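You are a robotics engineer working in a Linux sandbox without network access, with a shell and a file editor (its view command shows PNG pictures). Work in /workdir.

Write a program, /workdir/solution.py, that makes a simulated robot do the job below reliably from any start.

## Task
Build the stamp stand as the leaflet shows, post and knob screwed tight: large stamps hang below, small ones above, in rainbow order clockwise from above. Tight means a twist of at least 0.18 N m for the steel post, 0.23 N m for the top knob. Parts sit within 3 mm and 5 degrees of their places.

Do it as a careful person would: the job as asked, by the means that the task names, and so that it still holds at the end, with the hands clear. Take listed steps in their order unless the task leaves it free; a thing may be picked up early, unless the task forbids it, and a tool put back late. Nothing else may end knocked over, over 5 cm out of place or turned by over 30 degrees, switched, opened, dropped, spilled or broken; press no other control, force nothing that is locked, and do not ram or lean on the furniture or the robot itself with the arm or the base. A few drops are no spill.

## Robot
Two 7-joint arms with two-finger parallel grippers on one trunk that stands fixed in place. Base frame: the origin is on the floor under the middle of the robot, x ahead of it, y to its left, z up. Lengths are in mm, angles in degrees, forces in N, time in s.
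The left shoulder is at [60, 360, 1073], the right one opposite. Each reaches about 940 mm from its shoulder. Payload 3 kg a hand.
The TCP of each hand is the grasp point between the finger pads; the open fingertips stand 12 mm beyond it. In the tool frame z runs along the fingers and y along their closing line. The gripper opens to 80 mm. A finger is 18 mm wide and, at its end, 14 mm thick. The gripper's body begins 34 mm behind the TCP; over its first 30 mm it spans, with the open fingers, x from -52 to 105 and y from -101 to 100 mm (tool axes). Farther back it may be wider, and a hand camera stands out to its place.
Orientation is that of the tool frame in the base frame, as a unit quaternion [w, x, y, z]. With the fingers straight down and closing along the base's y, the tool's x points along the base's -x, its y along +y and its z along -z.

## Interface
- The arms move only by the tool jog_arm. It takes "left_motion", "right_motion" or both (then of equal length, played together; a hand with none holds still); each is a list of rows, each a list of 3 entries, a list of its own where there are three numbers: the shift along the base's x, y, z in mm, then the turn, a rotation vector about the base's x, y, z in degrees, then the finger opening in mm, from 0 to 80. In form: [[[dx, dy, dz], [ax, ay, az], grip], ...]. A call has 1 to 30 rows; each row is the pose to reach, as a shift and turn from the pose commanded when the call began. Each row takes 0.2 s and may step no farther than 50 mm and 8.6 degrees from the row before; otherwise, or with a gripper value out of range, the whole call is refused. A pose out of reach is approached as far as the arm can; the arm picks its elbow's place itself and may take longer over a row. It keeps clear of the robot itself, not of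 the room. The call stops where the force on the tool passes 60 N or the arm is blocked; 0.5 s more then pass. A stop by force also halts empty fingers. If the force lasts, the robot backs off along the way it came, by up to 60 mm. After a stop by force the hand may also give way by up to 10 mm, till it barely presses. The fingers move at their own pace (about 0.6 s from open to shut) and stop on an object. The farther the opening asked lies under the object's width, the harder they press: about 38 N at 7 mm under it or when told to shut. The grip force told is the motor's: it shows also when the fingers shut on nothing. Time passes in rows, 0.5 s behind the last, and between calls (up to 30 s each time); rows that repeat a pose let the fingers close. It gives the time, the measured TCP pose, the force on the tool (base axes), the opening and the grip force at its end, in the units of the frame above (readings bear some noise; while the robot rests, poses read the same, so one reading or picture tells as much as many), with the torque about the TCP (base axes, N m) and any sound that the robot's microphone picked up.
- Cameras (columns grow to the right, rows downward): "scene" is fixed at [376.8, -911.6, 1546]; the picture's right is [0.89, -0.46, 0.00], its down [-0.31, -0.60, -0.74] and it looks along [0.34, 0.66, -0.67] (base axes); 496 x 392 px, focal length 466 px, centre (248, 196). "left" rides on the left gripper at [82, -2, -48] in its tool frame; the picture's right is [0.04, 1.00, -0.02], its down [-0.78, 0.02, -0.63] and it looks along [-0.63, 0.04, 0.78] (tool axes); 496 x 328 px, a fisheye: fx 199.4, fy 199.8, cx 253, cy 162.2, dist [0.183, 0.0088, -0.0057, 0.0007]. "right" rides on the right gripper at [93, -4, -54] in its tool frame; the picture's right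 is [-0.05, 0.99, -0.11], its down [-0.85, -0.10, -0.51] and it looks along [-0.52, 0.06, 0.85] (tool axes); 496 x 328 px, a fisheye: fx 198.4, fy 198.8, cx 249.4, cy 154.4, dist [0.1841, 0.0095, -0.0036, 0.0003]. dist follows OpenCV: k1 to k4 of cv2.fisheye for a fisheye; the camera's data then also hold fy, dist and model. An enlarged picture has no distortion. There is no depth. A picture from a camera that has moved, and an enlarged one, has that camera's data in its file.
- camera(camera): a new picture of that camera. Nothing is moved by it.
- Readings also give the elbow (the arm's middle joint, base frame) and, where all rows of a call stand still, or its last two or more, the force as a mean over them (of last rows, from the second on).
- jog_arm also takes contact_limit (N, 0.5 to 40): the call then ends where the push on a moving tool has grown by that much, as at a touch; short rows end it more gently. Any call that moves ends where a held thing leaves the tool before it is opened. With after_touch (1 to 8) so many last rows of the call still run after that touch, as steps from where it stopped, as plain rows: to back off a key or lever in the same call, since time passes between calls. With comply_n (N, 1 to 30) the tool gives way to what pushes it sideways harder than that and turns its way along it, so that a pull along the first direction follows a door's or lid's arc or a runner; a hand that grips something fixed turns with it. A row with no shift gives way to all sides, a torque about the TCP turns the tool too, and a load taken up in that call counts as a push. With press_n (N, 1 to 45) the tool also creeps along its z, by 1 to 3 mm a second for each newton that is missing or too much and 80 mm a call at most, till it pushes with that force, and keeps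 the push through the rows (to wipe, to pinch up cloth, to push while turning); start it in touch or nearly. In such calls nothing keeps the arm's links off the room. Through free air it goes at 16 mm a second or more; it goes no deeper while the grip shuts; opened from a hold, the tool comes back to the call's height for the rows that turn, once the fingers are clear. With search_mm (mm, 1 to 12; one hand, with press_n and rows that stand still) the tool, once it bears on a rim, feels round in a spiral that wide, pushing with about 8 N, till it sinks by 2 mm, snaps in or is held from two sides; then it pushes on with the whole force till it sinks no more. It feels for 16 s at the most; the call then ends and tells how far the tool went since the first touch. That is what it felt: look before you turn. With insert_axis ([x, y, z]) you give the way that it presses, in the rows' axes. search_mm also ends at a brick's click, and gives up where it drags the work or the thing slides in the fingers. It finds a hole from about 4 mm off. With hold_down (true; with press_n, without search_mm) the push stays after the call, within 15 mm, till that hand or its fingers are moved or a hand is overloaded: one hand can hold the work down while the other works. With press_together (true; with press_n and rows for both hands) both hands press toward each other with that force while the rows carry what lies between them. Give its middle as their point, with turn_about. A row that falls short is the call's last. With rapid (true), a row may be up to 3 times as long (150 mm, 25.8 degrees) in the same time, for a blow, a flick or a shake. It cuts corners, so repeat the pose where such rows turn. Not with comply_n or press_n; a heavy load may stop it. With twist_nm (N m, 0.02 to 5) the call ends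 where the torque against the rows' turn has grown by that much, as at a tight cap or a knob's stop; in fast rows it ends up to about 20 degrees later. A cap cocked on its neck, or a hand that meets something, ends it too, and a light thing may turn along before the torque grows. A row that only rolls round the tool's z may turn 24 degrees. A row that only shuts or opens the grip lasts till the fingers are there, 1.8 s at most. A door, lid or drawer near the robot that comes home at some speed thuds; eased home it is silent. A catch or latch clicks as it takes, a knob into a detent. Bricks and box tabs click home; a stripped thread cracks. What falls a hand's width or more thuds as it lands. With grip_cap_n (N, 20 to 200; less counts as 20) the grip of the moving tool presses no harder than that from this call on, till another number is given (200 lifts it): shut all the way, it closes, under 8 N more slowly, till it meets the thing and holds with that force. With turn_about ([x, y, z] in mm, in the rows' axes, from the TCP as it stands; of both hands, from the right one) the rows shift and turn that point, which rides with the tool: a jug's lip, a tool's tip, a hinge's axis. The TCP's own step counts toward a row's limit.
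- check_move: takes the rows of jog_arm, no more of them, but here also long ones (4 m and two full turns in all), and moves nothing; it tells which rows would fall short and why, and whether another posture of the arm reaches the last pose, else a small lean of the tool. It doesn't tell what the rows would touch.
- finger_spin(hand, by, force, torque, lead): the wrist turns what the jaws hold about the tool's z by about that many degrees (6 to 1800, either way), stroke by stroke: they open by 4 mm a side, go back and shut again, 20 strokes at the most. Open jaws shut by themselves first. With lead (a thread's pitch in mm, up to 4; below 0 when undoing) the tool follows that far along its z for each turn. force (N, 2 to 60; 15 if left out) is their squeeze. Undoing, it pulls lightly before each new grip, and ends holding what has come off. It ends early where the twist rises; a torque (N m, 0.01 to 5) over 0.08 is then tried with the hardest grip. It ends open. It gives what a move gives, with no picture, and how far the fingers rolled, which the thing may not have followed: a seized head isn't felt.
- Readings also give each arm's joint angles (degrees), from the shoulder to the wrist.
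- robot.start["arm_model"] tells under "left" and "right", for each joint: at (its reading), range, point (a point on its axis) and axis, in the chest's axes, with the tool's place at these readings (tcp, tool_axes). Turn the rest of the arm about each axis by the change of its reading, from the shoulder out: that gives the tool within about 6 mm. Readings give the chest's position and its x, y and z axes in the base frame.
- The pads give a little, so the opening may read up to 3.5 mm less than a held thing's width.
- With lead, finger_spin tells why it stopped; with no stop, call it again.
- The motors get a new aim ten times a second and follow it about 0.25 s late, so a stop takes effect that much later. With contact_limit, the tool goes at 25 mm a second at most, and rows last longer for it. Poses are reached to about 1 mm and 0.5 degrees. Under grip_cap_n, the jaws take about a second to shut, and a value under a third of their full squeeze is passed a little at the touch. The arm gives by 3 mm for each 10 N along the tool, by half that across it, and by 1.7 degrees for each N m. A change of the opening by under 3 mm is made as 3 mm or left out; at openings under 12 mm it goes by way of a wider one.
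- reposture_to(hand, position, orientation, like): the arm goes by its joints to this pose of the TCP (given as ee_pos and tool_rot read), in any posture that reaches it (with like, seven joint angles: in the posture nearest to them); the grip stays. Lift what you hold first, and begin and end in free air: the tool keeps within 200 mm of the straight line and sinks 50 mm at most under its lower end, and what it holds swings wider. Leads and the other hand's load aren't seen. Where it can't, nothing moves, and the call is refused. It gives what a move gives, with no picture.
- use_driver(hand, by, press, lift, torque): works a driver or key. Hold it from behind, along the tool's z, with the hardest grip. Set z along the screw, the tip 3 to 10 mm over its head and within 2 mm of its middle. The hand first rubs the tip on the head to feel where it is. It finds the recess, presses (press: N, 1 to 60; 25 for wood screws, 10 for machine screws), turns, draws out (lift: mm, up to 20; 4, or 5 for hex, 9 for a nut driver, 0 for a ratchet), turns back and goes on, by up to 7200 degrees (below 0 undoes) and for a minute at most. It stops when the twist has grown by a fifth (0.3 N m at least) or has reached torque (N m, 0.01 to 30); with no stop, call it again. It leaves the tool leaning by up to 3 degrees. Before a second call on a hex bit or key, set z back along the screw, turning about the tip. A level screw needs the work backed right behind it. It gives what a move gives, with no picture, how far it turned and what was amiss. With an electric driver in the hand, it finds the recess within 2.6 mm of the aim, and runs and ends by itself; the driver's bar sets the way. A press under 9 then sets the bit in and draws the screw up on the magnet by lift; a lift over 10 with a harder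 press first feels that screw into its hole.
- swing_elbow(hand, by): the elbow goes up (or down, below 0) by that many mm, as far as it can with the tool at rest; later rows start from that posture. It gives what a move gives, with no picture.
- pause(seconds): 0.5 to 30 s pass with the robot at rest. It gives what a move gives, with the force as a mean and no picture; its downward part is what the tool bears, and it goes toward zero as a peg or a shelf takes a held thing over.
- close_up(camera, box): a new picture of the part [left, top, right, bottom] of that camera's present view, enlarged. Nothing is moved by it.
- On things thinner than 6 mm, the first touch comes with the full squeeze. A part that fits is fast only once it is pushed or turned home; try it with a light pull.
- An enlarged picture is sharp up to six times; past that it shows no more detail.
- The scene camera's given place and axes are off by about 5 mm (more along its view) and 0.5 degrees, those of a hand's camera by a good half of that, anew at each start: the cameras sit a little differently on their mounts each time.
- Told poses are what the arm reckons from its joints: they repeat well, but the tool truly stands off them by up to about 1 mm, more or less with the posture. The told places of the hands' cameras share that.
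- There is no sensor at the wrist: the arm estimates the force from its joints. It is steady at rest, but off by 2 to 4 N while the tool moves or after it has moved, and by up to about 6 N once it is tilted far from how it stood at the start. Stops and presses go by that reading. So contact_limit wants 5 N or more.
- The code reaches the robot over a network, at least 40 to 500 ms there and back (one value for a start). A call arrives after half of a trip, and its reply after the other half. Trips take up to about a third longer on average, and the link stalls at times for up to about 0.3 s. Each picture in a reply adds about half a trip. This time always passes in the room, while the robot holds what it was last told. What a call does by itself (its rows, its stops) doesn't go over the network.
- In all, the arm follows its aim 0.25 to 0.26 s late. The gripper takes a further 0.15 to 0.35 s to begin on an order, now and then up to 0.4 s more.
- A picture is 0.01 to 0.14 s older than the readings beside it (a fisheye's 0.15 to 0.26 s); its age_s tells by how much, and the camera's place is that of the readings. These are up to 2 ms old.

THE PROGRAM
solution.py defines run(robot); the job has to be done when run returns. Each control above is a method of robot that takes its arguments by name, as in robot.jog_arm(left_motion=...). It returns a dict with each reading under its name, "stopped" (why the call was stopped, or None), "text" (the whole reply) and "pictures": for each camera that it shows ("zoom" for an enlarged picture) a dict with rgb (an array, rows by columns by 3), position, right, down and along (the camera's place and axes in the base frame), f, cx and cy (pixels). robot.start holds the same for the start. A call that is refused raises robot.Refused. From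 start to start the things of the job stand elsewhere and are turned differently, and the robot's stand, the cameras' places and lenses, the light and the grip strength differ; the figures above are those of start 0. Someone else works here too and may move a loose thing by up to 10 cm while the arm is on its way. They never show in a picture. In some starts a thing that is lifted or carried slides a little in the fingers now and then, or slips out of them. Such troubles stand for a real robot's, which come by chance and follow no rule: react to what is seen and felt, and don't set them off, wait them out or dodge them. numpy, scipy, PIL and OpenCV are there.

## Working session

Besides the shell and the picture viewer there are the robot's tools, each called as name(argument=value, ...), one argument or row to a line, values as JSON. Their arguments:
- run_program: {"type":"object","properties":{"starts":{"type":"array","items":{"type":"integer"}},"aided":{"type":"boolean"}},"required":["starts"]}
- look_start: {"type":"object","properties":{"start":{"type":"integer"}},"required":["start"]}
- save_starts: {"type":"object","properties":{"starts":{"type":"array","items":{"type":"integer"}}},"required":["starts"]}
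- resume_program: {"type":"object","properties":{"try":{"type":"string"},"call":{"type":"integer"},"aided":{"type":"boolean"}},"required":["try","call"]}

Start 0 reads:
time: 0.0
left_ee_pos: [409.1, 34.8, 1056.8]
left_tool_rot: [0.0, 0.0, 1.0, 0.0]
left_ft_force: [0.0, 0.0, 0.0]
left_moment: [0.0, 0.0, 0.0]
left_finger_gap: 80.1
left_grasp_force: 0.0
left_joint angles: [34.8, -11.2, 7.9, 133.3, 1.8, 57.8, 41.6]
left_elbow: [69.0, 340.0, 1399.0]
right_ee_pos: [469.5, -378.8, 1088.4]
right_tool_rot: [0.0, -0.001, 1.0, 0.0]
right_ft_force: [0.0, 0.0, 0.0]
right_moment: [0.0, 0.0, 0.0]
right_finger_gap: 80.1
right_grasp_force: 0.0
right_joint angles: [-1.9, -24.9, -0.7, 141.6, -0.3, 63.3, -2.4]
right_elbow: [2.0, -359.0, 1393.9]
chest position: [-0.0, -0.1, 1072.8]
chest axes: [[1.0, 0.0, 0.0], [0.0, 1.0, 0.0], [0.0, 0.0, 1.0]]
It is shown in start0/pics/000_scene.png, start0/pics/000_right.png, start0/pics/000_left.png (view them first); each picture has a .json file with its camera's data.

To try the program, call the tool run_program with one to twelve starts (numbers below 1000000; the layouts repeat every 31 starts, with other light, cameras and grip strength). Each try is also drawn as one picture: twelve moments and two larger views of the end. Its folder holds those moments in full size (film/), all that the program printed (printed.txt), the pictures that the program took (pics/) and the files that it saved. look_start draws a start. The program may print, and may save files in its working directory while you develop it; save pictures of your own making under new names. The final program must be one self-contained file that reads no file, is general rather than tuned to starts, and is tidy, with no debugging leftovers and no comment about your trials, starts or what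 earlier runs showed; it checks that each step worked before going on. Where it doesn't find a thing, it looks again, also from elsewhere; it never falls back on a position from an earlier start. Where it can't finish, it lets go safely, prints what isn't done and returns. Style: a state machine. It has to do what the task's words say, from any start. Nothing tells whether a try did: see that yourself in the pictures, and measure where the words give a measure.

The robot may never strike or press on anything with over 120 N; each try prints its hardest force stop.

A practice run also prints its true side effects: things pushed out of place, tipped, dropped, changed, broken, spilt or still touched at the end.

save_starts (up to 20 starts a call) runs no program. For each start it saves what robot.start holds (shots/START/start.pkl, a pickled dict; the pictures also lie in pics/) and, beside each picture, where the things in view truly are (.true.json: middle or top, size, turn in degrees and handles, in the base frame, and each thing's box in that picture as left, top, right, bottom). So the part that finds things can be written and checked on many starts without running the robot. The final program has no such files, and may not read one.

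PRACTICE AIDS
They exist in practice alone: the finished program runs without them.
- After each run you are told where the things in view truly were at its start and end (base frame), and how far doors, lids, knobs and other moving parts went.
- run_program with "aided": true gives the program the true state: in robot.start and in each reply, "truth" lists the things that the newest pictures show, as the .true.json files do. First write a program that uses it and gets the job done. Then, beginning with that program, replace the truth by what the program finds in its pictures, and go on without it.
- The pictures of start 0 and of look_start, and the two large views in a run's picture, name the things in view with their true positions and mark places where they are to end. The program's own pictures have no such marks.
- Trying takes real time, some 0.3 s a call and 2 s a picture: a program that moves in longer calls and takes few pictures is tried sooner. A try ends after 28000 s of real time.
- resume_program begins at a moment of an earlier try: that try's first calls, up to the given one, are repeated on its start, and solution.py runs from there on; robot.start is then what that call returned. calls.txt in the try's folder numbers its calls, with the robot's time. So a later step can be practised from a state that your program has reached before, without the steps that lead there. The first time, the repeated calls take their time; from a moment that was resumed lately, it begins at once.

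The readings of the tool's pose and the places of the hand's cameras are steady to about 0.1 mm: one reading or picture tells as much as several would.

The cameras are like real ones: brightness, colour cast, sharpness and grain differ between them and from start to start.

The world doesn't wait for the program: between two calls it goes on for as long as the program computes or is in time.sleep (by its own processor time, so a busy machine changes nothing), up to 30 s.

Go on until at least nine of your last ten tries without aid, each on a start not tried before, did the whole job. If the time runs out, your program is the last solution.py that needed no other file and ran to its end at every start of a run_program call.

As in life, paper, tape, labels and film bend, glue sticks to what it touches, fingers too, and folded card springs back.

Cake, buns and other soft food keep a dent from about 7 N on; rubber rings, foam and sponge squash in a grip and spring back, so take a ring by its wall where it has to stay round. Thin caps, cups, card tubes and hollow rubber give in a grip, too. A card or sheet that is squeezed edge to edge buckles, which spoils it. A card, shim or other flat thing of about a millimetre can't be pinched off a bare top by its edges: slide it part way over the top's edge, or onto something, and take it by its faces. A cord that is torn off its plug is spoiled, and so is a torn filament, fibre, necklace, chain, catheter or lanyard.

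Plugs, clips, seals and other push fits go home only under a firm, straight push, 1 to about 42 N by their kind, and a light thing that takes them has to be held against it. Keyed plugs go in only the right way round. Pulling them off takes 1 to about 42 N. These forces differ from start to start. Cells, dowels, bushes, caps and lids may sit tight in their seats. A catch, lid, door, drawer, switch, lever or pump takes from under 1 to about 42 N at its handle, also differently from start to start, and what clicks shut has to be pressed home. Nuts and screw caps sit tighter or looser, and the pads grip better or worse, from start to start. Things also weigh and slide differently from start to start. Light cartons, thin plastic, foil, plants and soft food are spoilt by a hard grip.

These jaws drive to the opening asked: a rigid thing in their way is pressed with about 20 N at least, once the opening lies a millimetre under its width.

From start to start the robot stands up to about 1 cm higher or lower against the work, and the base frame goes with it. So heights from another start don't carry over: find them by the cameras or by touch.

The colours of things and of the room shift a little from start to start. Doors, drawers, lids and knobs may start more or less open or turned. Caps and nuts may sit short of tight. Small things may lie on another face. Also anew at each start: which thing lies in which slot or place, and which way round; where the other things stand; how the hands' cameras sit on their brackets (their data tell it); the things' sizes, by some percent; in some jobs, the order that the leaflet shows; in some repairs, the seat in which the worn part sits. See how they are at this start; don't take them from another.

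```bash
cd /workdir; ls -laR . | head -50; cat start0/pics/*.json; nproc; free -g; python3 -c "import cv2, numpy, scipy; print(cv2.__version__, numpy.__version__, scipy.__version__)"
```

```text
.:
total 16
drwxr-xr-x  4 agent agent 4096 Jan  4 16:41 .
drwxr-xr-x 22 root  root  4096 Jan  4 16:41 ..
drwxr-xr-x  2 agent agent 4096 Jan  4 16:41 pics
drwxr-xr-x  3 agent agent 4096 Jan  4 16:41 start0

./pics:
total 8
drwxr-xr-x 2 agent agent 4096 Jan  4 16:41 .
drwxr-xr-x 4 agent agent 4096 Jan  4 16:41 ..

./start0:
total 12
drwxr-xr-x 3 agent agent 4096 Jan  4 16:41 .
drwxr-xr-x 4 agent agent 4096 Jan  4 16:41 ..
drwxr-xr-x 2 agent agent 4096 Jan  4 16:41 pics

./start0/pics:
total 840
drwxr-xr-x 2 agent agent   4096 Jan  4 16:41 .
drwxr-xr-x 3 agent agent   4096 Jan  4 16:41 ..
-rw-r--r-- 1 agent agent    269 Jan  1  1970 000_left.json
-rw-r--r-- 1 agent agent 279990 Jan  1  1970 000_left.png
-rw-r--r-- 1 agent agent    272 Jan  1  1970 000_right.json
-rw-r--r-- 1 agent agent 248074 Jan  1  1970 000_right.png
-rw-r--r-- 1 agent agent    197 Jan  1  1970 000_scene.json
-rw-r--r-- 1 agent agent 303225 Jan  1  1970 000_scene.png
{"position": [325.8, 32.4, 1104.1], "right": [-0.0389, 0.9989, 0.0259], "down": [0.7775, 0.014, 0.6287], "along": [0.6276, 0.0446, -0.7772], "f": 199.4, "cx": 253.0, "cy": 162.2, "fy": 199.8, "dist": [0.183, 0.0088, -0.0057, 0.0007], "model": "fisheye", "age_s": 0.218}{"position": [377.2, -382.2, 1142.9], "right": [0.0539, 0.9926, 0.1084], "down": [0.852, -0.1024, 0.5135], "along": [0.5209, 0.0647, -0.8512], "f": 198.4, "cx": 249.4, "cy": 154.4, "fy": 198.8, "dist": [0.1841, 0.0095, -0.0036, 0.0003], "model": "fisheye", "age_s": 0.188}{"position": [376.8, -911.6, 1546.0], "right": [0.8896, -0.4567, 0.0], "down": [-0.3064, -0.5968, -0.7416], "along":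 [0.3387, 0.6597, -0.6709], "f": 466.5, "cx": 248.0, "cy": 196.0, "age_s": 0.019}2
               total        used        free      shared  buff/cache   available
Mem:               3           0           3           0           0           3
Swap:              0           0           0
4.12.0 2.3.5 1.16.1
```

View /workdir/start0/pics/000_scene.png

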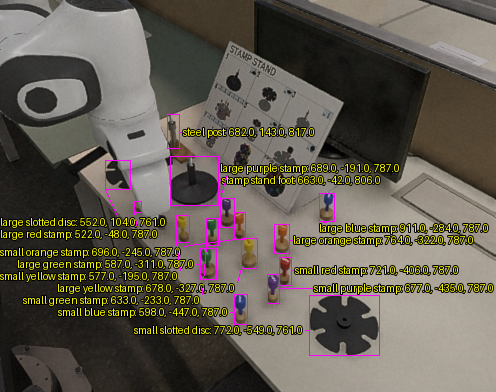

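View /workdir/start0/pics/000_right.png

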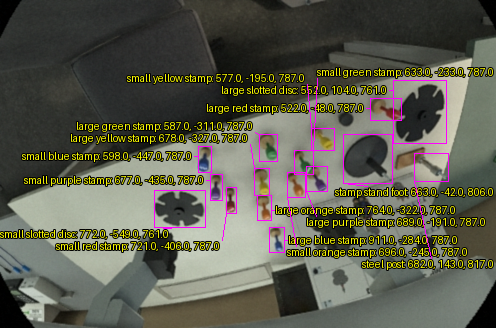

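View /workdir/start0/pics/000_left.png

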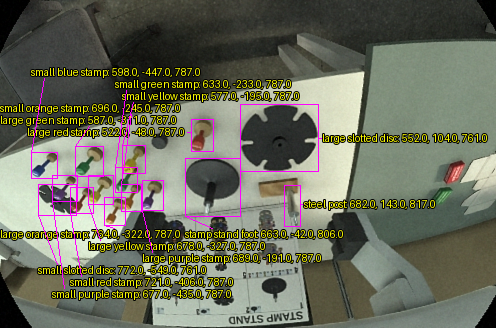

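save_starts(
  starts=[0,1,2,3,4,5,6,7,8,9,10,11,12,13,14,15],
)

```text
shots/0: start.pkl, pics/000_scene.true.json, pics/000_right.true.json, pics/000_left.true.json
shots/1: start.pkl, pics/000_scene.true.json, pics/000_right.true.json, pics/000_left.true.json
shots/2: start.pkl, pics/000_scene.true.json, pics/000_right.true.json, pics/000_left.true.json
shots/3: start.pkl, pics/000_scene.true.json, pics/000_right.true.json, pics/000_left.true.json
shots/4: start.pkl, pics/000_scene.true.json, pics/000_right.true.json, pics/000_left.true.json
shots/5: start.pkl, pics/000_scene.true.json, pics/000_right.true.json, pics/000_left.true.json
shots/6: start.pkl, pics/000_scene.true.json, pics/000_right.true.json, pics/000_left.true.json
shots/7: start.pkl, pics/000_scene.true.json, pics/000_right.true.json, pics/000_left.true.json
shots/8: start.pkl, pics/000_scene.true.json, pics/000_right.true.json, pics/000_left.true.json
shots/9: start.pkl, pics/000_scene.true.json, pics/000_right.true.json, pics/000_left.true.json
shots/10: start.pkl, pics/000_scene.true.json, pics/000_right.true.json, pics/000_left.true.json
shots/11: start.pkl, pics/000_scene.true.json, pics/000_right.true.json, pics/000_left.true.json
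shots/12: start.pkl, pics/000_scene.true.json, pics/000_right.true.json, pics/000_left.true.json
shots/13: start.pkl, pics/000_scene.true.json, pics/000_right.true.json, pics/000_left.true.json
shots/14: start.pkl, pics/000_scene.true.json, pics/000_right.true.json, pics/000_left.true.json
shots/15: start.pkl, pics/000_scene.true.json, pics/000_right.true.json, pics/000_left.true.json
```

```bash
cd /workdir; ls shots/0/pics; python3 -c "
import json,pickle
for c in ['scene','right','left']:
    d=json.load(open(f'shots/0/pics/000_{c}.true.json'))
    print(c,type(d))
    if isinstance(d,dict):
        for k,v in d.items():
            if isinstance(v,list):
                print(k)
                for x in v: print('  ',x)
            else: print(k,v)
    else:
        for x in d: print(x)
    break
s=pickle.load(open('shots/0/start.pkl','rb'))
for k,v in s.items():
    if k!='pictures': print(k,':',v)
print({k:(v if k!='rgb' else v.shape) for k,v in s['pictures']['left'].items()})
"
```

```text
000_left.json
000_left.png
000_left.true.json
000_right.json
000_right.png
000_right.true.json
000_scene.json
000_scene.png
000_scene.true.json
scene <class 'dict'>
time_s 0.0
things
   {'name': 'stamp stand foot', 'centre': [663.0, -42.0, 806.0], 'size': [130.0, 130.0, 105.0], 'yaw': -103.0, 'tilt': 0, 'foot_top_z': [753.0, 858.0], 'box': [170, 156, 218, 205]}
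   {'name': 'large slotted disc', 'centre': [552.0, 104.0, 761.0], 'size': [160.0, 159.0, 15.0], 'yaw': -56.0, 'tilt': 0, 'foot_top_z': [753.0, 768.0], 'box': [105, 160, 130, 189]}
   {'name': 'large red stamp', 'centre': [522.0, -48.0, 787.0], 'size': [34.0, 34.0, 69.0], 'yaw': -106.0, 'tilt': 0, 'foot_top_z': [753.0, 822.0], 'box': [134, 201, 141, 212]}
   {'name': 'large orange stamp', 'centre': [764.0, -322.0, 787.0], 'size': [34.0, 34.0, 69.0], 'yaw': -53.0, 'tilt': 0, 'foot_top_z': [753.0, 822.0], 'box': [274, 224, 289, 253]}
   {'name': 'large yellow stamp', 'centre': [678.0, -327.0, 787.0], 'size': [34.0, 34.0, 69.0], 'yaw': 82.0, 'tilt': 0, 'foot_top_z': [753.0, 822.0], 'box': [241, 238, 257, 268]}
   {'name': 'large green stamp', 'centre': [587.0, -311.0, 787.0], 'size': [34.0, 34.0, 69.0], 'yaw': 92.0, 'tilt': 0, 'foot_top_z': [753.0, 822.0], 'box': [200, 248, 216, 279]}
   {'name': 'large blue stamp', 'centre': [911.0, -284.0, 787.0], 'size': [34.0, 34.0, 69.0], 'yaw': -138.0, 'tilt': 0, 'foot_top_z': [753.0, 822.0], 'box': [319, 193, 334, 221]}
   {'name': 'large purple stamp', 'centre': [689.0, -191.0, 787.0], 'size': [34.0, 34.0, 69.0], 'yaw': 121.0, 'tilt': 0, 'foot_top_z': [753.0, 822.0], 'box': [220, 198, 234, 227]}
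   {'name': 'small slotted disc', 'centre': [772.0, -549.0, 761.0], 'size': [133.0, 132.0, 15.0], 'yaw': 142.0, 'tilt': 0, 'foot_top_z': [753.0, 768.0], 'box': [309, 295, 379, 355]}
   {'name': 'small red stamp', 'centre': [721.0, -406.0, 787.0], 'size': [23.0, 23.0, 69.0], 'yaw': 118.0, 'tilt': 0, 'foot_top_z': [753.0, 822.0], 'box': [279, 257, 291, 285]}
   {'name': 'small orange stamp', 'centre': [696.0, -245.0, 787.0], 'size': [23.0, 23.0, 69.0], 'yaw': 12.0, 'tilt': 0, 'foot_top_z': [753.0, 822.0], 'box': [234, 212, 245, 239]}
   {'name': 'small yellow stamp', 'centre': [577.0, -195.0, 787.0], 'size': [23.0, 23.0, 69.0], 'yaw': -62.0, 'tilt': 0, 'foot_top_z': [753.0, 822.0], 'box': [176, 215, 189, 242]}
   {'name': 'small green stamp', 'centre': [633.0, -233.0, 787.0], 'size': [23.0, 23.0, 69.0], 'yaw': -23.0, 'tilt': 0, 'foot_top_z': [753.0, 822.0], 'box': [206, 218, 218, 245]}
   {'name': 'small blue stamp', 'centre': [598.0, -447.0, 787.0], 'size': [23.0, 23.0, 69.0], 'yaw': 61.0, 'tilt': 0, 'foot_top_z': [753.0, 822.0], 'box': [234, 294, 247, 324]}
   {'name': 'small purple stamp', 'centre': [677.0, -435.0, 787.0], 'size': [23.0, 23.0, 69.0], 'yaw': -94.0, 'tilt': 0, 'foot_top_z': [753.0, 822.0], 'box': [267, 274, 279, 303]}
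   {'name': 'steel post', 'centre': [682.0, 143.0, 817.0], 'size': [24.0, 24.0, 105.0], 'yaw': 39.0, 'tilt': 0, 'foot_top_z': [765.0, 869.0], 'box': [167, 114, 179, 148]}
stopped : None
text : time: 0.0
left_ee_pos: [409.1, 34.8, 1056.8]
left_tool_rot: [0.0, 0.0, 1.0, 0.0]
left_ft_force: [0.0, 0.0, 0.0]
left_moment: [0.0, 0.0, 0.0]
left_finger_gap: 80.1
left_grasp_force: 0.0
left_joint angles: [34.8, -11.2, 7.9, 133.3, 1.8, 57.8, 41.6]
left_elbow: [69.0, 340.0, 1399.0]
right_ee_pos: [469.5, -378.8, 1088.4]
right_tool_rot: [0.0, -0.001, 1.0, 0.0]
right_ft_force: [0.0, 0.0, 0.0]
right_moment: [0.0, 0.0, 0.0]
right_finger_gap: 80.1
right_grasp_force: 0.0
right_joint angles: [-1.9, -24.9, -0.7, 141.6, -0.3, 63.3, -2.4]
right_elbow: [2.0, -359.0, 1393.9]
chest position: [-0.0, -0.1, 1072.8]
chest axes: [[1.0, 0.0, 0.0], [0.0, 1.0, 0.0], [0.0, 0.0, 1.0]]
time : 0.0
left_ee_pos : [409.1, 34.8, 1056.8]
left_tool_rot : [0.0, 0.0, 1.0, 0.0]
left_ft_force : [0.0, 0.0, 0.0]
left_moment : [0.0, 0.0, 0.0]
left_finger_gap : 80.1
left_grasp_force : 0.0
left_joint angles : [34.8, -11.2, 7.9, 133.3, 1.8, 57.8, 41.6]
left_elbow : [69.0, 340.0, 1399.0]
right_ee_pos : [469.5, -378.8, 1088.4]
right_tool_rot : [0.0, -0.001, 1.0, 0.0]
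right_ft_force : [0.0, 0.0, 0.0]
right_moment : [0.0, 0.0, 0.0]
right_finger_gap : 80.1
right_grasp_force : 0.0
right_joint angles : [-1.9, -24.9, -0.7, 141.6, -0.3, 63.3, -2.4]
right_elbow : [2.0, -359.0, 1393.9]
chest position : [-0.0, -0.1, 1072.8]
chest axes : [[1.0, 0.0, 0.0], [0.0, 1.0, 0.0], [0.0, 0.0, 1.0]]
arm_model : {'left': {'at': [34.78, -11.18, 7.89, 133.34, 1.83, 57.75, 41.57], 'range': [[-164.0, 164.0], [-99.0, 99.0], [-164.0, 164.0], [6.0, 174.0], [-164.0, 164.0], [-33.0, 179.0], [-209.0, 119.0]], 'point': [[60.0, 360.0, 0.0], [60.0, 360.0, 0.0], [9.7, 395.0, 310.0], [69.1, 339.9, 325.8], [343.3, 93.3, 190.7], [343.3, 93.3, 190.7], [409.1, 34.9, 83.7]], 'axis': [[0.0, 0.0, -1.0], [0.5704, 0.8213, 0.0], [0.1593, -0.1106, -0.981], [0.6757, 0.7367, 0.0266], [-0.6328, 0.5611, 0.5335], [0.6632, 0.7484, -0.0004], [0.0003, 0.0003, 1.0]], 'slides': [False, False, False, False, False, False, False], 'tcp': [409.1, 34.9, -16.3], 'tool_axes': [[-1.0, -0.0005, 0.0003], [-0.0005, 1.0, -0.0003], [-0.0003, -0.0003, -1.0]]}, 'right': {'at': [-1.88, -24.87, -0.68, 141.58, -0.34, 63.3, -2.44], 'range': [[-164.0, 164.0], [-99.0, 99.0], [-164.0, 164.0], [6.0, 174.0], [-164.0, 164.0], [-33.0, 179.0], [-209.0, 119.0]], 'point': [[60.0, -360.0, 0.0], [60.0, -360.0, 0.0], [-72.8, -355.6, 286.7], [1.9, -359.1, 321.4], [381.7, -375.2, 222.5], [381.7, -375.2, 222.5], [469.6, -378.8, 115.5]], 'axis': [[0.0, 0.0, 1.0], [0.0329, 0.9995, 0.0], [-0.4204, 0.0138, 0.9072], [0.0436, 0.999, 0.005], [0.8925, -0.0367, -0.4495], [0.041, 0.9992, -0.0003], [-0.0002, -0.0003, -1.0]], 'slides': [False, False, False, False, False, False, False], 'tcp': [469.6, -378.8, 15.5], 'tool_axes': [[-1.0, -0.0017, 0.0002], [-0.0017, 1.0, -0.0003], [-0.0002, -0.0003, -1.0]]}}
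{'position': array([ 325.8,   32.4, 1104.1]), 'right': array([-0.0389,  0.9989,  0.0259]), 'down': array([0.7775, 0.014 , 0.6287]), 'along': array([ 0.6276,  0.0446, -0.7772]), 'f': 199.4, 'cx': 253.0, 'cy': 162.2, 'fy': 199.8, 'dist': array([ 0.183 ,  0.0088, -0.0057,  0.0007]), 'model': 'fisheye', 'age_s': 0.218, 'rgb': (328, 496, 3)}
```

```bash
cd /workdir; python3 -c "
from PIL import Image
W,H=496,392
for n,rng in enumerate([range(0,9),range(9,16)]):
    im=Image.new('RGB',(W*3,H*3))
    for j,i in enumerate(rng):
        im.paste(Image.open(f'shots/{i}/pics/000_scene.png'),((j%3)*W,(j//3)*H))
    im.save(f'/tmp/m{n}.png')
"
```

```text
(no output)
```

View /tmp/m0.png

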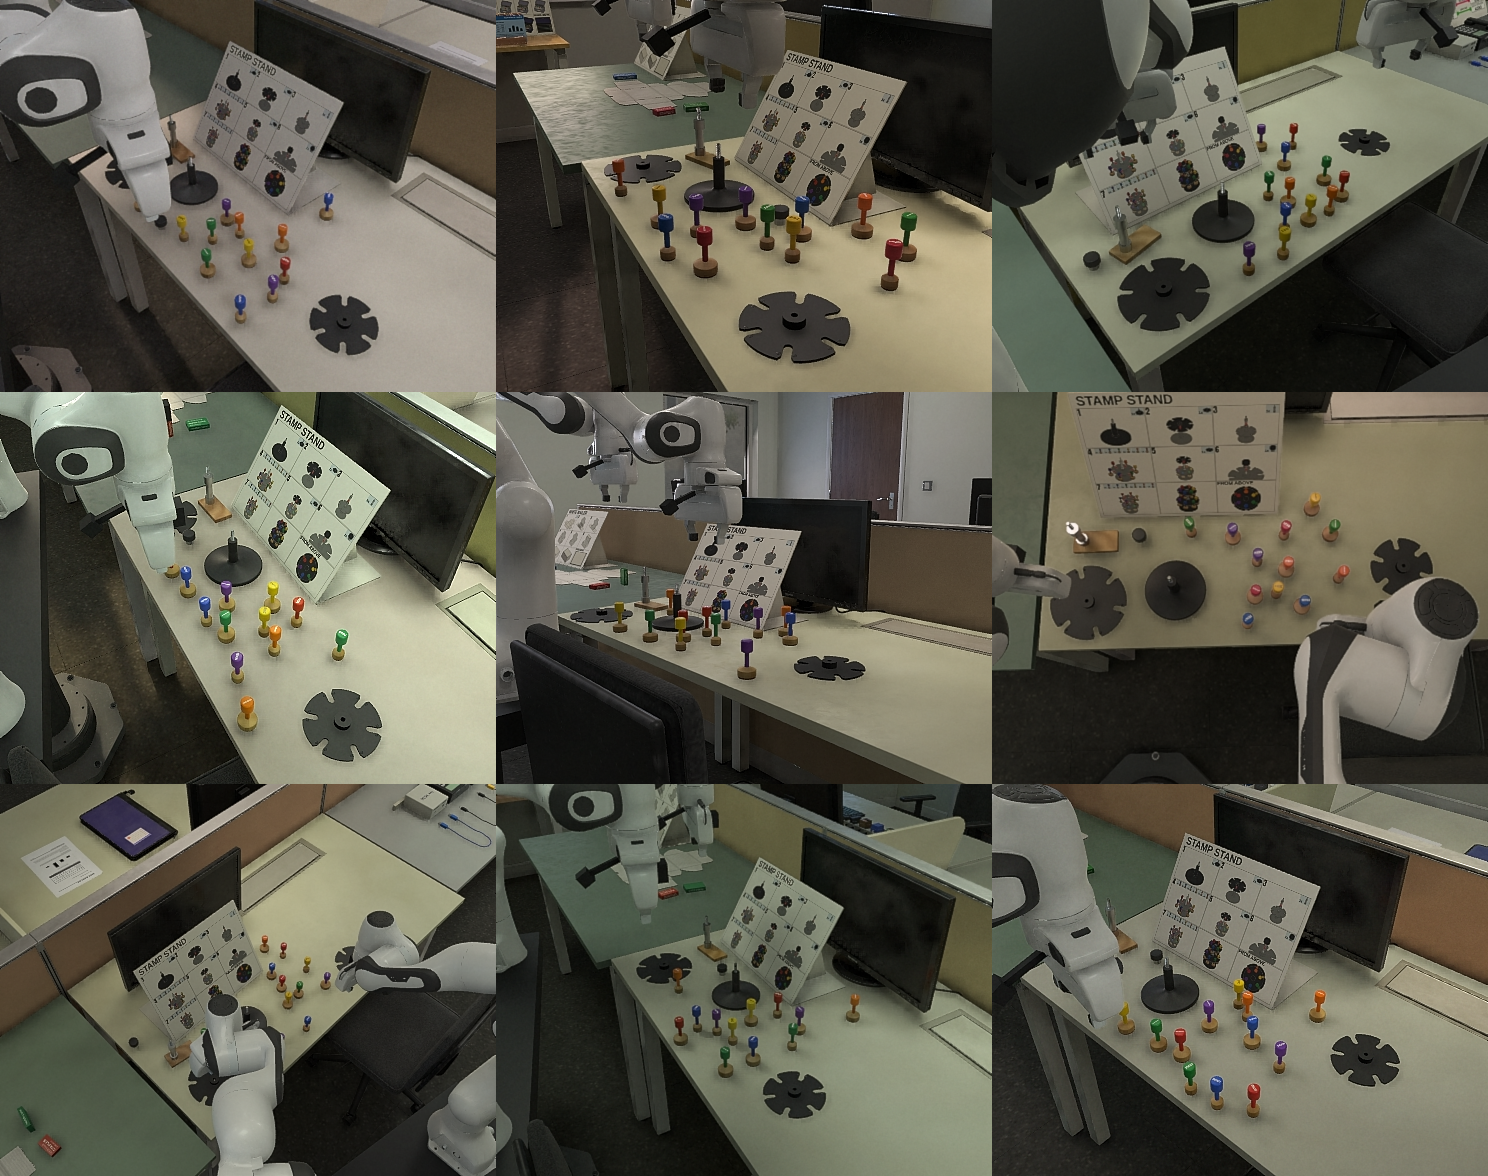

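```bash
cd /workdir; cat > solution.py <<'E'
from PIL import Image
def run(robot):
    def cu(cam, box, name):
        r = robot.close_up(camera=cam, box=box)
        p = r['pictures']['zoom']
        print(name, r['text'], {k:(v if k!='rgb' else v.shape) for k,v in p.items()})
        Image.fromarray(p['rgb']).save(name+'.png')
    cu('scene',[75,0,305,135],'leaf')
    for i in range(3):
        for j in range(3):
            x0=80+j*68+i*4; y0=10+i*36
            cu('scene',[x0,y0-4,x0+82,y0+50],f'leaf{i}{j}')
E
python3 -c "
import json
for s in range(16):
    T={}
    for c in ['scene','right','left']:
        for t in json.load(open(f'shots/{s}/pics/000_{c}.true.json'))['things']: T[t['name']]=t
    print(s)
    for n,t in T.items():
        if 'stamp' in n and 'stand' not in n and 'red' not in n: continue
        print('   ',n,{k:v for k,v in t.items() if k not in('name','box')})
"
```

```text
0
    stamp stand foot {'centre': [663.0, -42.0, 806.0], 'size': [130.0, 130.0, 105.0], 'yaw': -103.0, 'tilt': 0, 'foot_top_z': [753.0, 858.0]}
    large slotted disc {'centre': [552.0, 104.0, 761.0], 'size': [160.0, 159.0, 15.0], 'yaw': -56.0, 'tilt': 0, 'foot_top_z': [753.0, 768.0]}
    large red stamp {'centre': [522.0, -48.0, 787.0], 'size': [34.0, 34.0, 69.0], 'yaw': -106.0, 'tilt': 0, 'foot_top_z': [753.0, 822.0]}
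    small slotted disc {'centre': [772.0, -549.0, 761.0], 'size': [133.0, 132.0, 15.0], 'yaw': 142.0, 'tilt': 0, 'foot_top_z': [753.0, 768.0]}
    small red stamp {'centre': [721.0, -406.0, 787.0], 'size': [23.0, 23.0, 69.0], 'yaw': 118.0, 'tilt': 0, 'foot_top_z': [753.0, 822.0]}
    steel post {'centre': [682.0, 143.0, 817.0], 'size': [24.0, 24.0, 105.0], 'yaw': 39.0, 'tilt': 0, 'foot_top_z': [765.0, 869.0]}
1
    stamp stand foot {'centre': [610.0, -168.0, 798.0], 'size': [142.0, 142.0, 114.0], 'yaw': -122.0, 'tilt': 0, 'foot_top_z': [741.0, 855.0]}
    large slotted disc {'centre': [517.0, 55.0, 749.0], 'size': [175.0, 174.0, 17.0], 'yaw': -77.0, 'tilt': 0, 'foot_top_z': [741.0, 757.0]}
    large red stamp {'centre': [480.0, -417.0, 778.0], 'size': [37.0, 37.0, 75.0], 'yaw': 72.0, 'tilt': 0, 'foot_top_z': [741.0, 816.0]}
    small slotted disc {'centre': [535.0, -589.0, 749.0], 'size': [146.0, 144.0, 17.0], 'yaw': -159.0, 'tilt': 0, 'foot_top_z': [741.0, 757.0]}
    small red stamp {'centre': [707.0, -571.0, 778.0], 'size': [25.0, 25.0, 75.0], 'yaw': 144.0, 'tilt': 0, 'foot_top_z': [741.0, 816.0]}
    steel post {'centre': [658.0, 59.0, 810.0], 'size': [26.0, 26.0, 114.0], 'yaw': -132.0, 'tilt': 0, 'foot_top_z': [753.0, 868.0]}
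2
    stamp stand foot {'centre': [640.0, -47.0, 813.0], 'size': [142.0, 142.0, 115.0], 'yaw': 119.0, 'tilt': 0, 'foot_top_z': [755.0, 870.0]}
    large slotted disc {'centre': [509.0, 141.0, 764.0], 'size': [175.0, 174.0, 17.0], 'yaw': -85.0, 'tilt': 0, 'foot_top_z': [755.0, 772.0]}
    large red stamp {'centre': [589.0, -339.0, 793.0], 'size': [38.0, 38.0, 75.0], 'yaw': 63.0, 'tilt': 0, 'foot_top_z': [755.0, 830.0]}
    small slotted disc {'centre': [767.0, -561.0, 764.0], 'size': [146.0, 145.0, 17.0], 'yaw': 157.0, 'tilt': 0, 'foot_top_z': [755.0, 772.0]}
    small red stamp {'centre': [837.0, -359.0, 793.0], 'size': [25.0, 25.0, 75.0], 'yaw': 1.0, 'tilt': 0, 'foot_top_z': [755.0, 830.0]}
    steel post {'centre': [644.0, 175.0, 825.0], 'size': [26.0, 26.0, 115.0], 'yaw': 52.0, 'tilt': 0, 'foot_top_z': [768.0, 883.0]}
3
    stamp stand foot {'centre': [625.0, -116.0, 811.0], 'size': [144.0, 144.0, 116.0], 'yaw': 8.0, 'tilt': 0, 'foot_top_z': [753.0, 869.0]}
    large slotted disc {'centre': [497.0, 128.0, 761.0], 'size': [178.0, 177.0, 17.0], 'yaw': -167.0, 'tilt': 0, 'foot_top_z': [753.0, 770.0]}
    large red stamp {'centre': [476.0, -95.0, 791.0], 'size': [38.0, 38.0, 76.0], 'yaw': 75.0, 'tilt': 0, 'foot_top_z': [753.0, 829.0]}
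    small slotted disc {'centre': [706.0, -588.0, 761.0], 'size': [148.0, 147.0, 17.0], 'yaw': -60.0, 'tilt': 0, 'foot_top_z': [753.0, 770.0]}
    small red stamp {'centre': [710.0, -333.0, 791.0], 'size': [25.0, 25.0, 76.0], 'yaw': 46.0, 'tilt': 0, 'foot_top_z': [753.0, 829.0]}
    steel post {'centre': [629.0, 144.0, 824.0], 'size': [26.0, 26.0, 116.0], 'yaw': -91.0, 'tilt': 0, 'foot_top_z': [765.0, 882.0]}
4
    stamp stand foot {'centre': [512.0, -200.0, 806.0], 'size': [144.0, 144.0, 116.0], 'yaw': -96.0, 'tilt': 0, 'foot_top_z': [748.0, 865.0]}
    large slotted disc {'centre': [404.0, 33.0, 757.0], 'size': [178.0, 176.0, 17.0], 'yaw': 33.0, 'tilt': 0, 'foot_top_z': [748.0, 765.0]}
    large red stamp {'centre': [436.0, -338.0, 786.0], 'size': [38.0, 38.0, 76.0], 'yaw': -77.0, 'tilt': 0, 'foot_top_z': [748.0, 824.0]}
    small slotted disc {'centre': [553.0, -703.0, 757.0], 'size': [148.0, 146.0, 17.0], 'yaw': -153.0, 'tilt': 0, 'foot_top_z': [748.0, 765.0]}
    small red stamp {'centre': [508.0, -338.0, 786.0], 'size': [25.0, 25.0, 76.0], 'yaw': -80.0, 'tilt': 0, 'foot_top_z': [748.0, 824.0]}
    steel post {'centre': [566.0, 59.0, 819.0], 'size': [26.0, 26.0, 116.0], 'yaw': -7.0, 'tilt': 0, 'foot_top_z': [761.0, 877.0]}
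5
    stamp stand foot {'centre': [655.0, -62.0, 817.0], 'size': [142.0, 142.0, 115.0], 'yaw': 91.0, 'tilt': 0, 'foot_top_z': [759.0, 874.0]}
    large slotted disc {'centre': [602.0, 134.0, 768.0], 'size': [176.0, 175.0, 17.0], 'yaw': -5.0, 'tilt': 0, 'foot_top_z': [759.0, 776.0]}
    large red stamp {'centre': [664.0, -246.0, 797.0], 'size': [38.0, 38.0, 75.0], 'yaw': -109.0, 'tilt': 0, 'foot_top_z': [759.0, 835.0]}
    small slotted disc {'centre': [780.0, -581.0, 768.0], 'size': [147.0, 145.0, 17.0], 'yaw': -73.0, 'tilt': 0, 'foot_top_z': [759.0, 776.0]}
    small red stamp {'centre': [822.0, -296.0, 797.0], 'size': [25.0, 25.0, 75.0], 'yaw': -114.0, 'tilt': 0, 'foot_top_z': [759.0, 835.0]}
    steel post {'centre': [743.0, 170.0, 829.0], 'size': [26.0, 26.0, 115.0], 'yaw': 28.0, 'tilt': 0, 'foot_top_z': [772.0, 887.0]}
6
    stamp stand foot {'centre': [710.0, -58.0, 804.0], 'size': [136.0, 136.0, 110.0], 'yaw': -93.0, 'tilt': 0, 'foot_top_z': [749.0, 859.0]}
    large slotted disc {'centre': [597.0, 144.0, 757.0], 'size': [168.0, 167.0, 16.0], 'yaw': -89.0, 'tilt': 0, 'foot_top_z': [749.0, 765.0]}
    large red stamp {'centre': [761.0, -241.0, 785.0], 'size': [36.0, 36.0, 72.0], 'yaw': -68.0, 'tilt': 0, 'foot_top_z': [749.0, 821.0]}
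    small slotted disc {'centre': [707.0, -531.0, 757.0], 'size': [140.0, 138.0, 16.0], 'yaw': 35.0, 'tilt': 0, 'foot_top_z': [749.0, 765.0]}
    small red stamp {'centre': [873.0, -330.0, 785.0], 'size': [24.0, 24.0, 72.0], 'yaw': -101.0, 'tilt': 0, 'foot_top_z': [749.0, 821.0]}
    steel post {'centre': [736.0, 208.0, 816.0], 'size': [25.0, 25.0, 110.0], 'yaw': 91.0, 'tilt': 0, 'foot_top_z': [761.0, 871.0]}
7
    stamp stand foot {'centre': [678.0, -68.0, 811.0], 'size': [129.0, 129.0, 105.0], 'yaw': -56.0, 'tilt': 0, 'foot_top_z': [759.0, 863.0]}
    large slotted disc {'centre': [519.0, 126.0, 766.0], 'size': [160.0, 159.0, 15.0], 'yaw': -54.0, 'tilt': 0, 'foot_top_z': [759.0, 774.0]}
    large red stamp {'centre': [504.0, -208.0, 793.0], 'size': [34.0, 34.0, 68.0], 'yaw': 7.0, 'tilt': 0, 'foot_top_z': [759.0, 827.0]}
    small slotted disc {'centre': [701.0, -445.0, 766.0], 'size': [133.0, 132.0, 15.0], 'yaw': 22.0, 'tilt': 0, 'foot_top_z': [759.0, 774.0]}
    small red stamp {'centre': [755.0, -180.0, 793.0], 'size': [23.0, 23.0, 68.0], 'yaw': 154.0, 'tilt': 0, 'foot_top_z': [759.0, 827.0]}
    steel post {'centre': [661.0, 190.0, 822.0], 'size': [24.0, 24.0, 105.0], 'yaw': 136.0, 'tilt': 0, 'foot_top_z': [770.0, 875.0]}
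8
    stamp stand foot {'centre': [724.0, -109.0, 805.0], 'size': [139.0, 139.0, 113.0], 'yaw': -63.0, 'tilt': 0, 'foot_top_z': [748.0, 861.0]}
    large slotted disc {'centre': [613.0, 92.0, 756.0], 'size': [172.0, 171.0, 16.0], 'yaw': -79.0, 'tilt': 0, 'foot_top_z': [748.0, 765.0]}
    large red stamp {'centre': [633.0, -290.0, 785.0], 'size': [37.0, 37.0, 74.0], 'yaw': -43.0, 'tilt': 0, 'foot_top_z': [748.0, 822.0]}
    small slotted disc {'centre': [925.0, -539.0, 756.0], 'size': [143.0, 142.0, 16.0], 'yaw': 154.0, 'tilt': 0, 'foot_top_z': [748.0, 765.0]}
    small red stamp {'centre': [655.0, -492.0, 785.0], 'size': [25.0, 25.0, 74.0], 'yaw': 78.0, 'tilt': 0, 'foot_top_z': [748.0, 822.0]}
    steel post {'centre': [738.0, 184.0, 817.0], 'size': [26.0, 26.0, 113.0], 'yaw': 41.0, 'tilt': 0, 'foot_top_z': [760.0, 873.0]}
9
    stamp stand foot {'centre': [636.0, -96.0, 794.0], 'size': [130.0, 130.0, 105.0], 'yaw': -74.0, 'tilt': 0, 'foot_top_z': [742.0, 847.0]}
    large slotted disc {'centre': [526.0, 79.0, 749.0], 'size': [161.0, 160.0, 15.0], 'yaw': -90.0, 'tilt': 0, 'foot_top_z': [742.0, 757.0]}
    large red stamp {'centre': [803.0, -452.0, 776.0], 'size': [34.0, 34.0, 69.0], 'yaw': 140.0, 'tilt': 0, 'foot_top_z': [742.0, 811.0]}
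    small slotted disc {'centre': [726.0, -573.0, 749.0], 'size': [134.0, 133.0, 15.0], 'yaw': -121.0, 'tilt': 0, 'foot_top_z': [742.0, 757.0]}
    small red stamp {'centre': [586.0, -264.0, 776.0], 'size': [23.0, 23.0, 69.0], 'yaw': 112.0, 'tilt': 0, 'foot_top_z': [742.0, 811.0]}
    steel post {'centre': [657.0, 113.0, 806.0], 'size': [24.0, 24.0, 105.0], 'yaw': -149.0, 'tilt': 0, 'foot_top_z': [753.0, 859.0]}
10
    stamp stand foot {'centre': [794.0, 122.0, 799.0], 'size': [132.0, 132.0, 107.0], 'yaw': -79.0, 'tilt': 0, 'foot_top_z': [746.0, 852.0]}
    large slotted disc {'centre': [678.0, 359.0, 753.0], 'size': [163.0, 162.0, 16.0], 'yaw': -94.0, 'tilt': 0, 'foot_top_z': [746.0, 761.0]}
    large red stamp {'centre': [711.0, -38.0, 781.0], 'size': [35.0, 35.0, 70.0], 'yaw': 63.0, 'tilt': 0, 'foot_top_z': [746.0, 816.0]}
    small slotted disc {'centre': [753.0, -280.0, 753.0], 'size': [136.0, 135.0, 16.0], 'yaw': -169.0, 'tilt': 0, 'foot_top_z': [746.0, 761.0]}
    small red stamp {'centre': [853.0, -290.0, 781.0], 'size': [23.0, 23.0, 70.0], 'yaw': -161.0, 'tilt': 0, 'foot_top_z': [746.0, 816.0]}
    steel post {'centre': [817.0, 349.0, 811.0], 'size': [24.0, 24.0, 107.0], 'yaw': 115.0, 'tilt': 0, 'foot_top_z': [757.0, 864.0]}
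11
    stamp stand foot {'centre': [722.0, -105.0, 814.0], 'size': [137.0, 137.0, 111.0], 'yaw': -85.0, 'tilt': 0, 'foot_top_z': [759.0, 870.0]}
    large slotted disc {'centre': [607.0, 98.0, 767.0], 'size': [169.0, 168.0, 16.0], 'yaw': -29.0, 'tilt': 0, 'foot_top_z': [759.0, 775.0]}
    large red stamp {'centre': [748.0, -450.0, 795.0], 'size': [36.0, 36.0, 72.0], 'yaw': 110.0, 'tilt': 0, 'foot_top_z': [759.0, 832.0]}
    small slotted disc {'centre': [831.0, -556.0, 767.0], 'size': [141.0, 139.0, 16.0], 'yaw': -14.0, 'tilt': 0, 'foot_top_z': [759.0, 775.0]}
    small red stamp {'centre': [843.0, -197.0, 795.0], 'size': [24.0, 24.0, 72.0], 'yaw': 116.0, 'tilt': 0, 'foot_top_z': [759.0, 832.0]}
    steel post {'centre': [760.0, 188.0, 826.0], 'size': [25.0, 25.0, 111.0], 'yaw': -169.0, 'tilt': 0, 'foot_top_z': [771.0, 882.0]}
12
    stamp stand foot {'centre': [559.0, -168.0, 804.0], 'size': [130.0, 130.0, 105.0], 'yaw': 166.0, 'tilt': 0, 'foot_top_z': [751.0, 856.0]}
    large slotted disc {'centre': [479.0, 46.0, 759.0], 'size': [161.0, 160.0, 15.0], 'yaw': -72.0, 'tilt': 0, 'foot_top_z': [751.0, 766.0]}
    large red stamp {'centre': [550.0, -309.0, 785.0], 'size': [34.0, 34.0, 69.0], 'yaw': -54.0, 'tilt': 0, 'foot_top_z': [751.0, 820.0]}
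    small slotted disc {'centre': [700.0, -639.0, 759.0], 'size': [134.0, 133.0, 15.0], 'yaw': -52.0, 'tilt': 0, 'foot_top_z': [751.0, 766.0]}
    small red stamp {'centre': [425.0, -209.0, 785.0], 'size': [23.0, 23.0, 69.0], 'yaw': 175.0, 'tilt': 0, 'foot_top_z': [751.0, 820.0]}
    steel post {'centre': [608.0, 57.0, 815.0], 'size': [24.0, 24.0, 105.0], 'yaw': 56.0, 'tilt': 0, 'foot_top_z': [762.0, 868.0]}
13
    stamp stand foot {'centre': [649.0, -198.0, 793.0], 'size': [126.0, 126.0, 102.0], 'yaw': -74.0, 'tilt': 0, 'foot_top_z': [742.0, 844.0]}
    large slotted disc {'centre': [559.0, 39.0, 750.0], 'size': [155.0, 154.0, 15.0], 'yaw': -73.0, 'tilt': 0, 'foot_top_z': [742.0, 757.0]}
    large red stamp {'centre': [539.0, -162.0, 776.0], 'size': [33.0, 33.0, 67.0], 'yaw': -142.0, 'tilt': 0, 'foot_top_z': [742.0, 809.0]}
    small slotted disc {'centre': [676.0, -667.0, 750.0], 'size': [129.0, 128.0, 15.0], 'yaw': 130.0, 'tilt': 0, 'foot_top_z': [742.0, 757.0]}
    small red stamp {'centre': [492.0, -420.0, 776.0], 'size': [22.0, 22.0, 67.0], 'yaw': 46.0, 'tilt': 0, 'foot_top_z': [742.0, 809.0]}
    steel post {'centre': [695.0, 48.0, 804.0], 'size': [23.0, 23.0, 102.0], 'yaw': 148.0, 'tilt': 0, 'foot_top_z': [753.0, 855.0]}
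14
    stamp stand foot {'centre': [635.0, -51.0, 803.0], 'size': [131.0, 131.0, 106.0], 'yaw': -67.0, 'tilt': 0, 'foot_top_z': [750.0, 856.0]}
    large slotted disc {'centre': [469.0, 134.0, 758.0], 'size': [162.0, 161.0, 15.0], 'yaw': 179.0, 'tilt': 0, 'foot_top_z': [750.0, 765.0]}
    large red stamp {'centre': [542.0, -259.0, 785.0], 'size': [35.0, 35.0, 69.0], 'yaw': -81.0, 'tilt': 0, 'foot_top_z': [750.0, 819.0]}
    small slotted disc {'centre': [694.0, -480.0, 758.0], 'size': [135.0, 134.0, 15.0], 'yaw': -66.0, 'tilt': 0, 'foot_top_z': [750.0, 765.0]}
    small red stamp {'centre': [743.0, -272.0, 785.0], 'size': [23.0, 23.0, 69.0], 'yaw': -85.0, 'tilt': 0, 'foot_top_z': [750.0, 819.0]}
    steel post {'centre': [591.0, 168.0, 815.0], 'size': [24.0, 24.0, 106.0], 'yaw': -6.0, 'tilt': 0, 'foot_top_z': [761.0, 868.0]}
15
    stamp stand foot {'centre': [709.0, -42.0, 805.0], 'size': [135.0, 135.0, 109.0], 'yaw': -82.0, 'tilt': 0, 'foot_top_z': [750.0, 859.0]}
    large slotted disc {'centre': [608.0, 174.0, 758.0], 'size': [167.0, 166.0, 16.0], 'yaw': -86.0, 'tilt': 0, 'foot_top_z': [750.0, 766.0]}
    large red stamp {'centre': [707.0, -378.0, 786.0], 'size': [36.0, 36.0, 72.0], 'yaw': -55.0, 'tilt': 0, 'foot_top_z': [750.0, 822.0]}
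    small slotted disc {'centre': [819.0, -507.0, 758.0], 'size': [139.0, 138.0, 16.0], 'yaw': 30.0, 'tilt': 0, 'foot_top_z': [750.0, 766.0]}
    small red stamp {'centre': [881.0, -255.0, 786.0], 'size': [24.0, 24.0, 72.0], 'yaw': -64.0, 'tilt': 0, 'foot_top_z': [750.0, 822.0]}
    steel post {'centre': [747.0, 177.0, 817.0], 'size': [25.0, 25.0, 109.0], 'yaw': 147.0, 'tilt': 0, 'foot_top_z': [762.0, 871.0]}
```

run_program(
  starts=[5],
)

```text
start 5: the program ran to its end; ended at 2 s after 10 calls; force stops 0; side effects: none; picture: runs/002_start5/film.png
truly, at the start (base frame, mm): stamp stand foot middle [655.0, -62.0, 817.0], turned 91.0 degrees; large slotted disc middle [602.0, 134.0, 768.0], turned -5.0 degrees; large red stamp middle [664.0, -246.0, 797.0], turned -109.0 degrees; large orange stamp middle [737.0, -310.0, 797.0], turned -85.0 degrees; large yellow stamp middle [898.0, -355.0, 797.0], turned 3.0 degrees; large green stamp middle [838.0, -405.0, 797.0], turned 5.0 degrees; large blue stamp middle [655.0, -355.0, 797.0], turned 97.0 degrees; large purple stamp middle [800.0, -176.0, 797.0], turned -46.0 degrees; small slotted disc middle [780.0, -581.0, 768.0], turned -73.0 degrees; small red stamp middle [822.0, -296.0, 797.0], turned -114.0 degrees; small orange stamp middle [732.0, -434.0, 797.0], turned -175.0 degrees; small yellow stamp middle [677.0, -294.0, 797.0], turned -88.0 degrees; small green stamp middle [800.0, -77.0, 797.0], turned 54.0 degrees; small blue stamp middle [599.0, -237.0, 797.0], turned 132.0 degrees; small purple stamp middle [748.0, -241.0, 797.0], turned 101.0 degrees; steel post middle [743.0, 170.0, 829.0], turned 28.0 degrees
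truly, at the end (base frame, mm): stamp stand foot middle [655.0, -62.0, 817.0], turned 91.0 degrees; large slotted disc middle [602.0, 134.0, 768.0], turned -5.0 degrees; large red stamp middle [664.0, -246.0, 797.0], turned -109.0 degrees; large orange stamp middle [737.0, -310.0, 797.0], turned -85.0 degrees; large yellow stamp middle [898.0, -355.0, 797.0], turned 3.0 degrees; large green stamp middle [838.0, -405.0, 797.0], turned 5.0 degrees; large blue stamp middle [655.0, -355.0, 797.0], turned 97.0 degrees; large purple stamp middle [800.0, -176.0, 797.0], turned -46.0 degrees; small slotted disc middle [780.0, -581.0, 768.0], turned -73.0 degrees; small red stamp middle [822.0, -296.0, 797.0], turned -114.0 degrees; small orange stamp middle [732.0, -434.0, 797.0], turned -175.0 degrees; small yellow stamp middle [677.0, -294.0, 797.0], turned -88.0 degrees; small green stamp middle [800.0, -77.0, 797.0], turned 54.0 degrees; small blue stamp middle [599.0, -237.0, 797.0], turned 132.0 degrees; small purple stamp middle [748.0, -241.0, 797.0], turned 101.0 degrees; steel post middle [743.0, 170.0, 829.0], turned 28.0 degrees
b': (392, 496, 3)}
leaf01 6.05 times; it has an f, cx and cy of its own {'position': array([ 405.8, -237.7, 1867.9]), 'right': array([ 0.1377, -0.9905,  0.    ]), 'down': array([-0.9589, -0.1333, -0.2504]), 'along': array([ 0.248 ,  0.0345, -0.9681]), 'f': 2953.2, 'cx': 604.9, 'cy': 1182.0, 'age_s': 0.032, 'rgb': (392, 496, 3)}
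leaf02 6.05 times; it has an f, cx and cy of its own {'position': array([ 405.8, -237.7, 1867.9]), 'right': array([ 0.1377, -0.9905,  0.    ]), 'down': array([-0.9589, -0.1333, -0.2504]), 'along': array([ 0.248 ,  0.0345, -0.9681]), 'f': 2953.2, 'cx': 193.6, 'cy': 1182.0, 'age_s': 0.048, 'rgb': (392, 496, 3)}
leaf10 6.05 times; it has an f, cx and cy of its own {'position': array([ 405.8, -237.7, 1867.9]), 'right': array([ 0.1377, -0.9905,  0.    ]), 'down': array([-0.9589, -0.1333, -0.2504]), 'along': array([ 0.248 ,  0.0345, -0.9681]), 'f': 2953.2, 'cx': 992.0, 'cy': 964.2, 'age_s': 0.04, 'rgb': (392, 496, 3)}
leaf11 6.05 times; it has an f, cx and cy of its own {'position': array([ 405.8, -237.7, 1867.9]), 'right': array([ 0.1377, -0.9905,  0.    ]), 'down': array([-0.9589, -0.1333, -0.2504]), 'along': array([ 0.248 ,  0.0345, -0.9681]), 'f': 2953.2, 'cx': 580.7, 'cy': 964.2, 'age_s': 0.047, 'rgb': (392, 496, 3)}
leaf12 6.05 times; it has an f, cx and cy of its own {'position': array([ 405.8, -237.7, 1867.9]), 'right': array([ 0.1377, -0.9905,  0.    ]), 'down': array([-0.9589, -0.1333, -0.2504]), 'along': array([ 0.248 ,  0.0345, -0.9681]), 'f': 2953.2, 'cx': 169.4, 'cy': 964.2, 'age_s': 0.029, 'rgb': (392, 496, 3)}
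leaf20 6.05 times; it has an f, cx and cy of its own {'position': array([ 405.8, -237.7, 1867.9]), 'right': array([ 0.1377, -0.9905,  0.    ]), 'down': array([-0.9589, -0.1333, -0.2504]), 'along': array([ 0.248 ,  0.0345, -0.9681]), 'f': 2953.2, 'cx': 967.8, 'cy': 746.4, 'age_s': 0.022, 'rgb': (392, 496, 3)}
leaf21 6.05 times; it has an f, cx and cy of its own {'position': array([ 405.8, -237.7, 1867.9]), 'right': array([ 0.1377, -0.9905,  0.    ]), 'down': array([-0.9589, -0.1333, -0.2504]), 'along': array([ 0.248 ,  0.0345, -0.9681]), 'f': 2953.2, 'cx': 556.5, 'cy': 746.4, 'age_s': 0.038, 'rgb': (392, 496, 3)}
leaf22 6.05 times; it has an f, cx and cy of its own {'position': array([ 405.8, -237.7, 1867.9]), 'right': array([ 0.1377, -0.9905,  0.    ]), 'down': array([-0.9589, -0.1333, -0.2504]), 'along': array([ 0.248 ,  0.0345, -0.9681]), 'f': 2953.2, 'cx': 145.2, 'cy': 746.4, 'age_s': 0.031, 'rgb': (392, 496, 3)}
```

```bash
cd /workdir; ls runs/002_start5 runs/002_start5/*/; cat runs/002_start5/calls.txt; cat > mont.py <<'E'
import sys
from PIL import Image
def mont(files,cols,out,scale=1):
    ims=[Image.open(f).convert('RGB') for f in files]
    W=max(i.width for i in ims);H=max(i.height for i in ims)
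    rows=(len(ims)+cols-1)//cols
    im=Image.new('RGB',(W*cols,H*rows))
    for j,i in enumerate(ims): im.paste(i,((j%cols)*W,(j//cols)*H))
    if scale!=1: im=im.resize((int(im.width*scale),int(im.height*scale)),Image.LANCZOS)
    im.save(out)
if __name__=='__main__':
    mont(sys.argv[4:],int(sys.argv[2]),sys.argv[1],float(sys.argv[3]))
E
python3 mont.py /tmp/m.png 3 1 runs/002_start5/leaf??.png
```

```text
runs/002_start5:
calls.txt
film
film.png
leaf.png
leaf00.png
leaf01.png
leaf02.png
leaf10.png
leaf11.png
leaf12.png
leaf20.png
leaf21.png
leaf22.png
pics
printed.txt
solution.py

runs/002_start5/film/:
00_0s.png
01_0s.png
02_0s.png
03_0s.png
04_0s.png
05_0s.png
06_2s.png
07_2s.png
08_2s.png
09_2s.png
10_2s.png
11_2s.png

runs/002_start5/pics/:
000_left.json
000_left.png
000_right.json
000_right.png
000_scene.json
000_scene.png
001_zoom.json
001_zoom.png
002_zoom.json
002_zoom.png
003_zoom.json
003_zoom.png
004_zoom.json
004_zoom.png
005_zoom.json
005_zoom.png
006_zoom.json
006_zoom.png
007_zoom.json
007_zoom.png
008_zoom.json
008_zoom.png
009_zoom.json
009_zoom.png
010_zoom.json
010_zoom.png
1 0.1 s close_up
2 0.3 s close_up
3 0.6 s close_up
4 0.8 s close_up
5 1.1 s close_up
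6 1.3 s close_up
7 1.6 s close_up
8 1.8 s close_up
9 2.1 s close_up
10 2.4 s close_up
```

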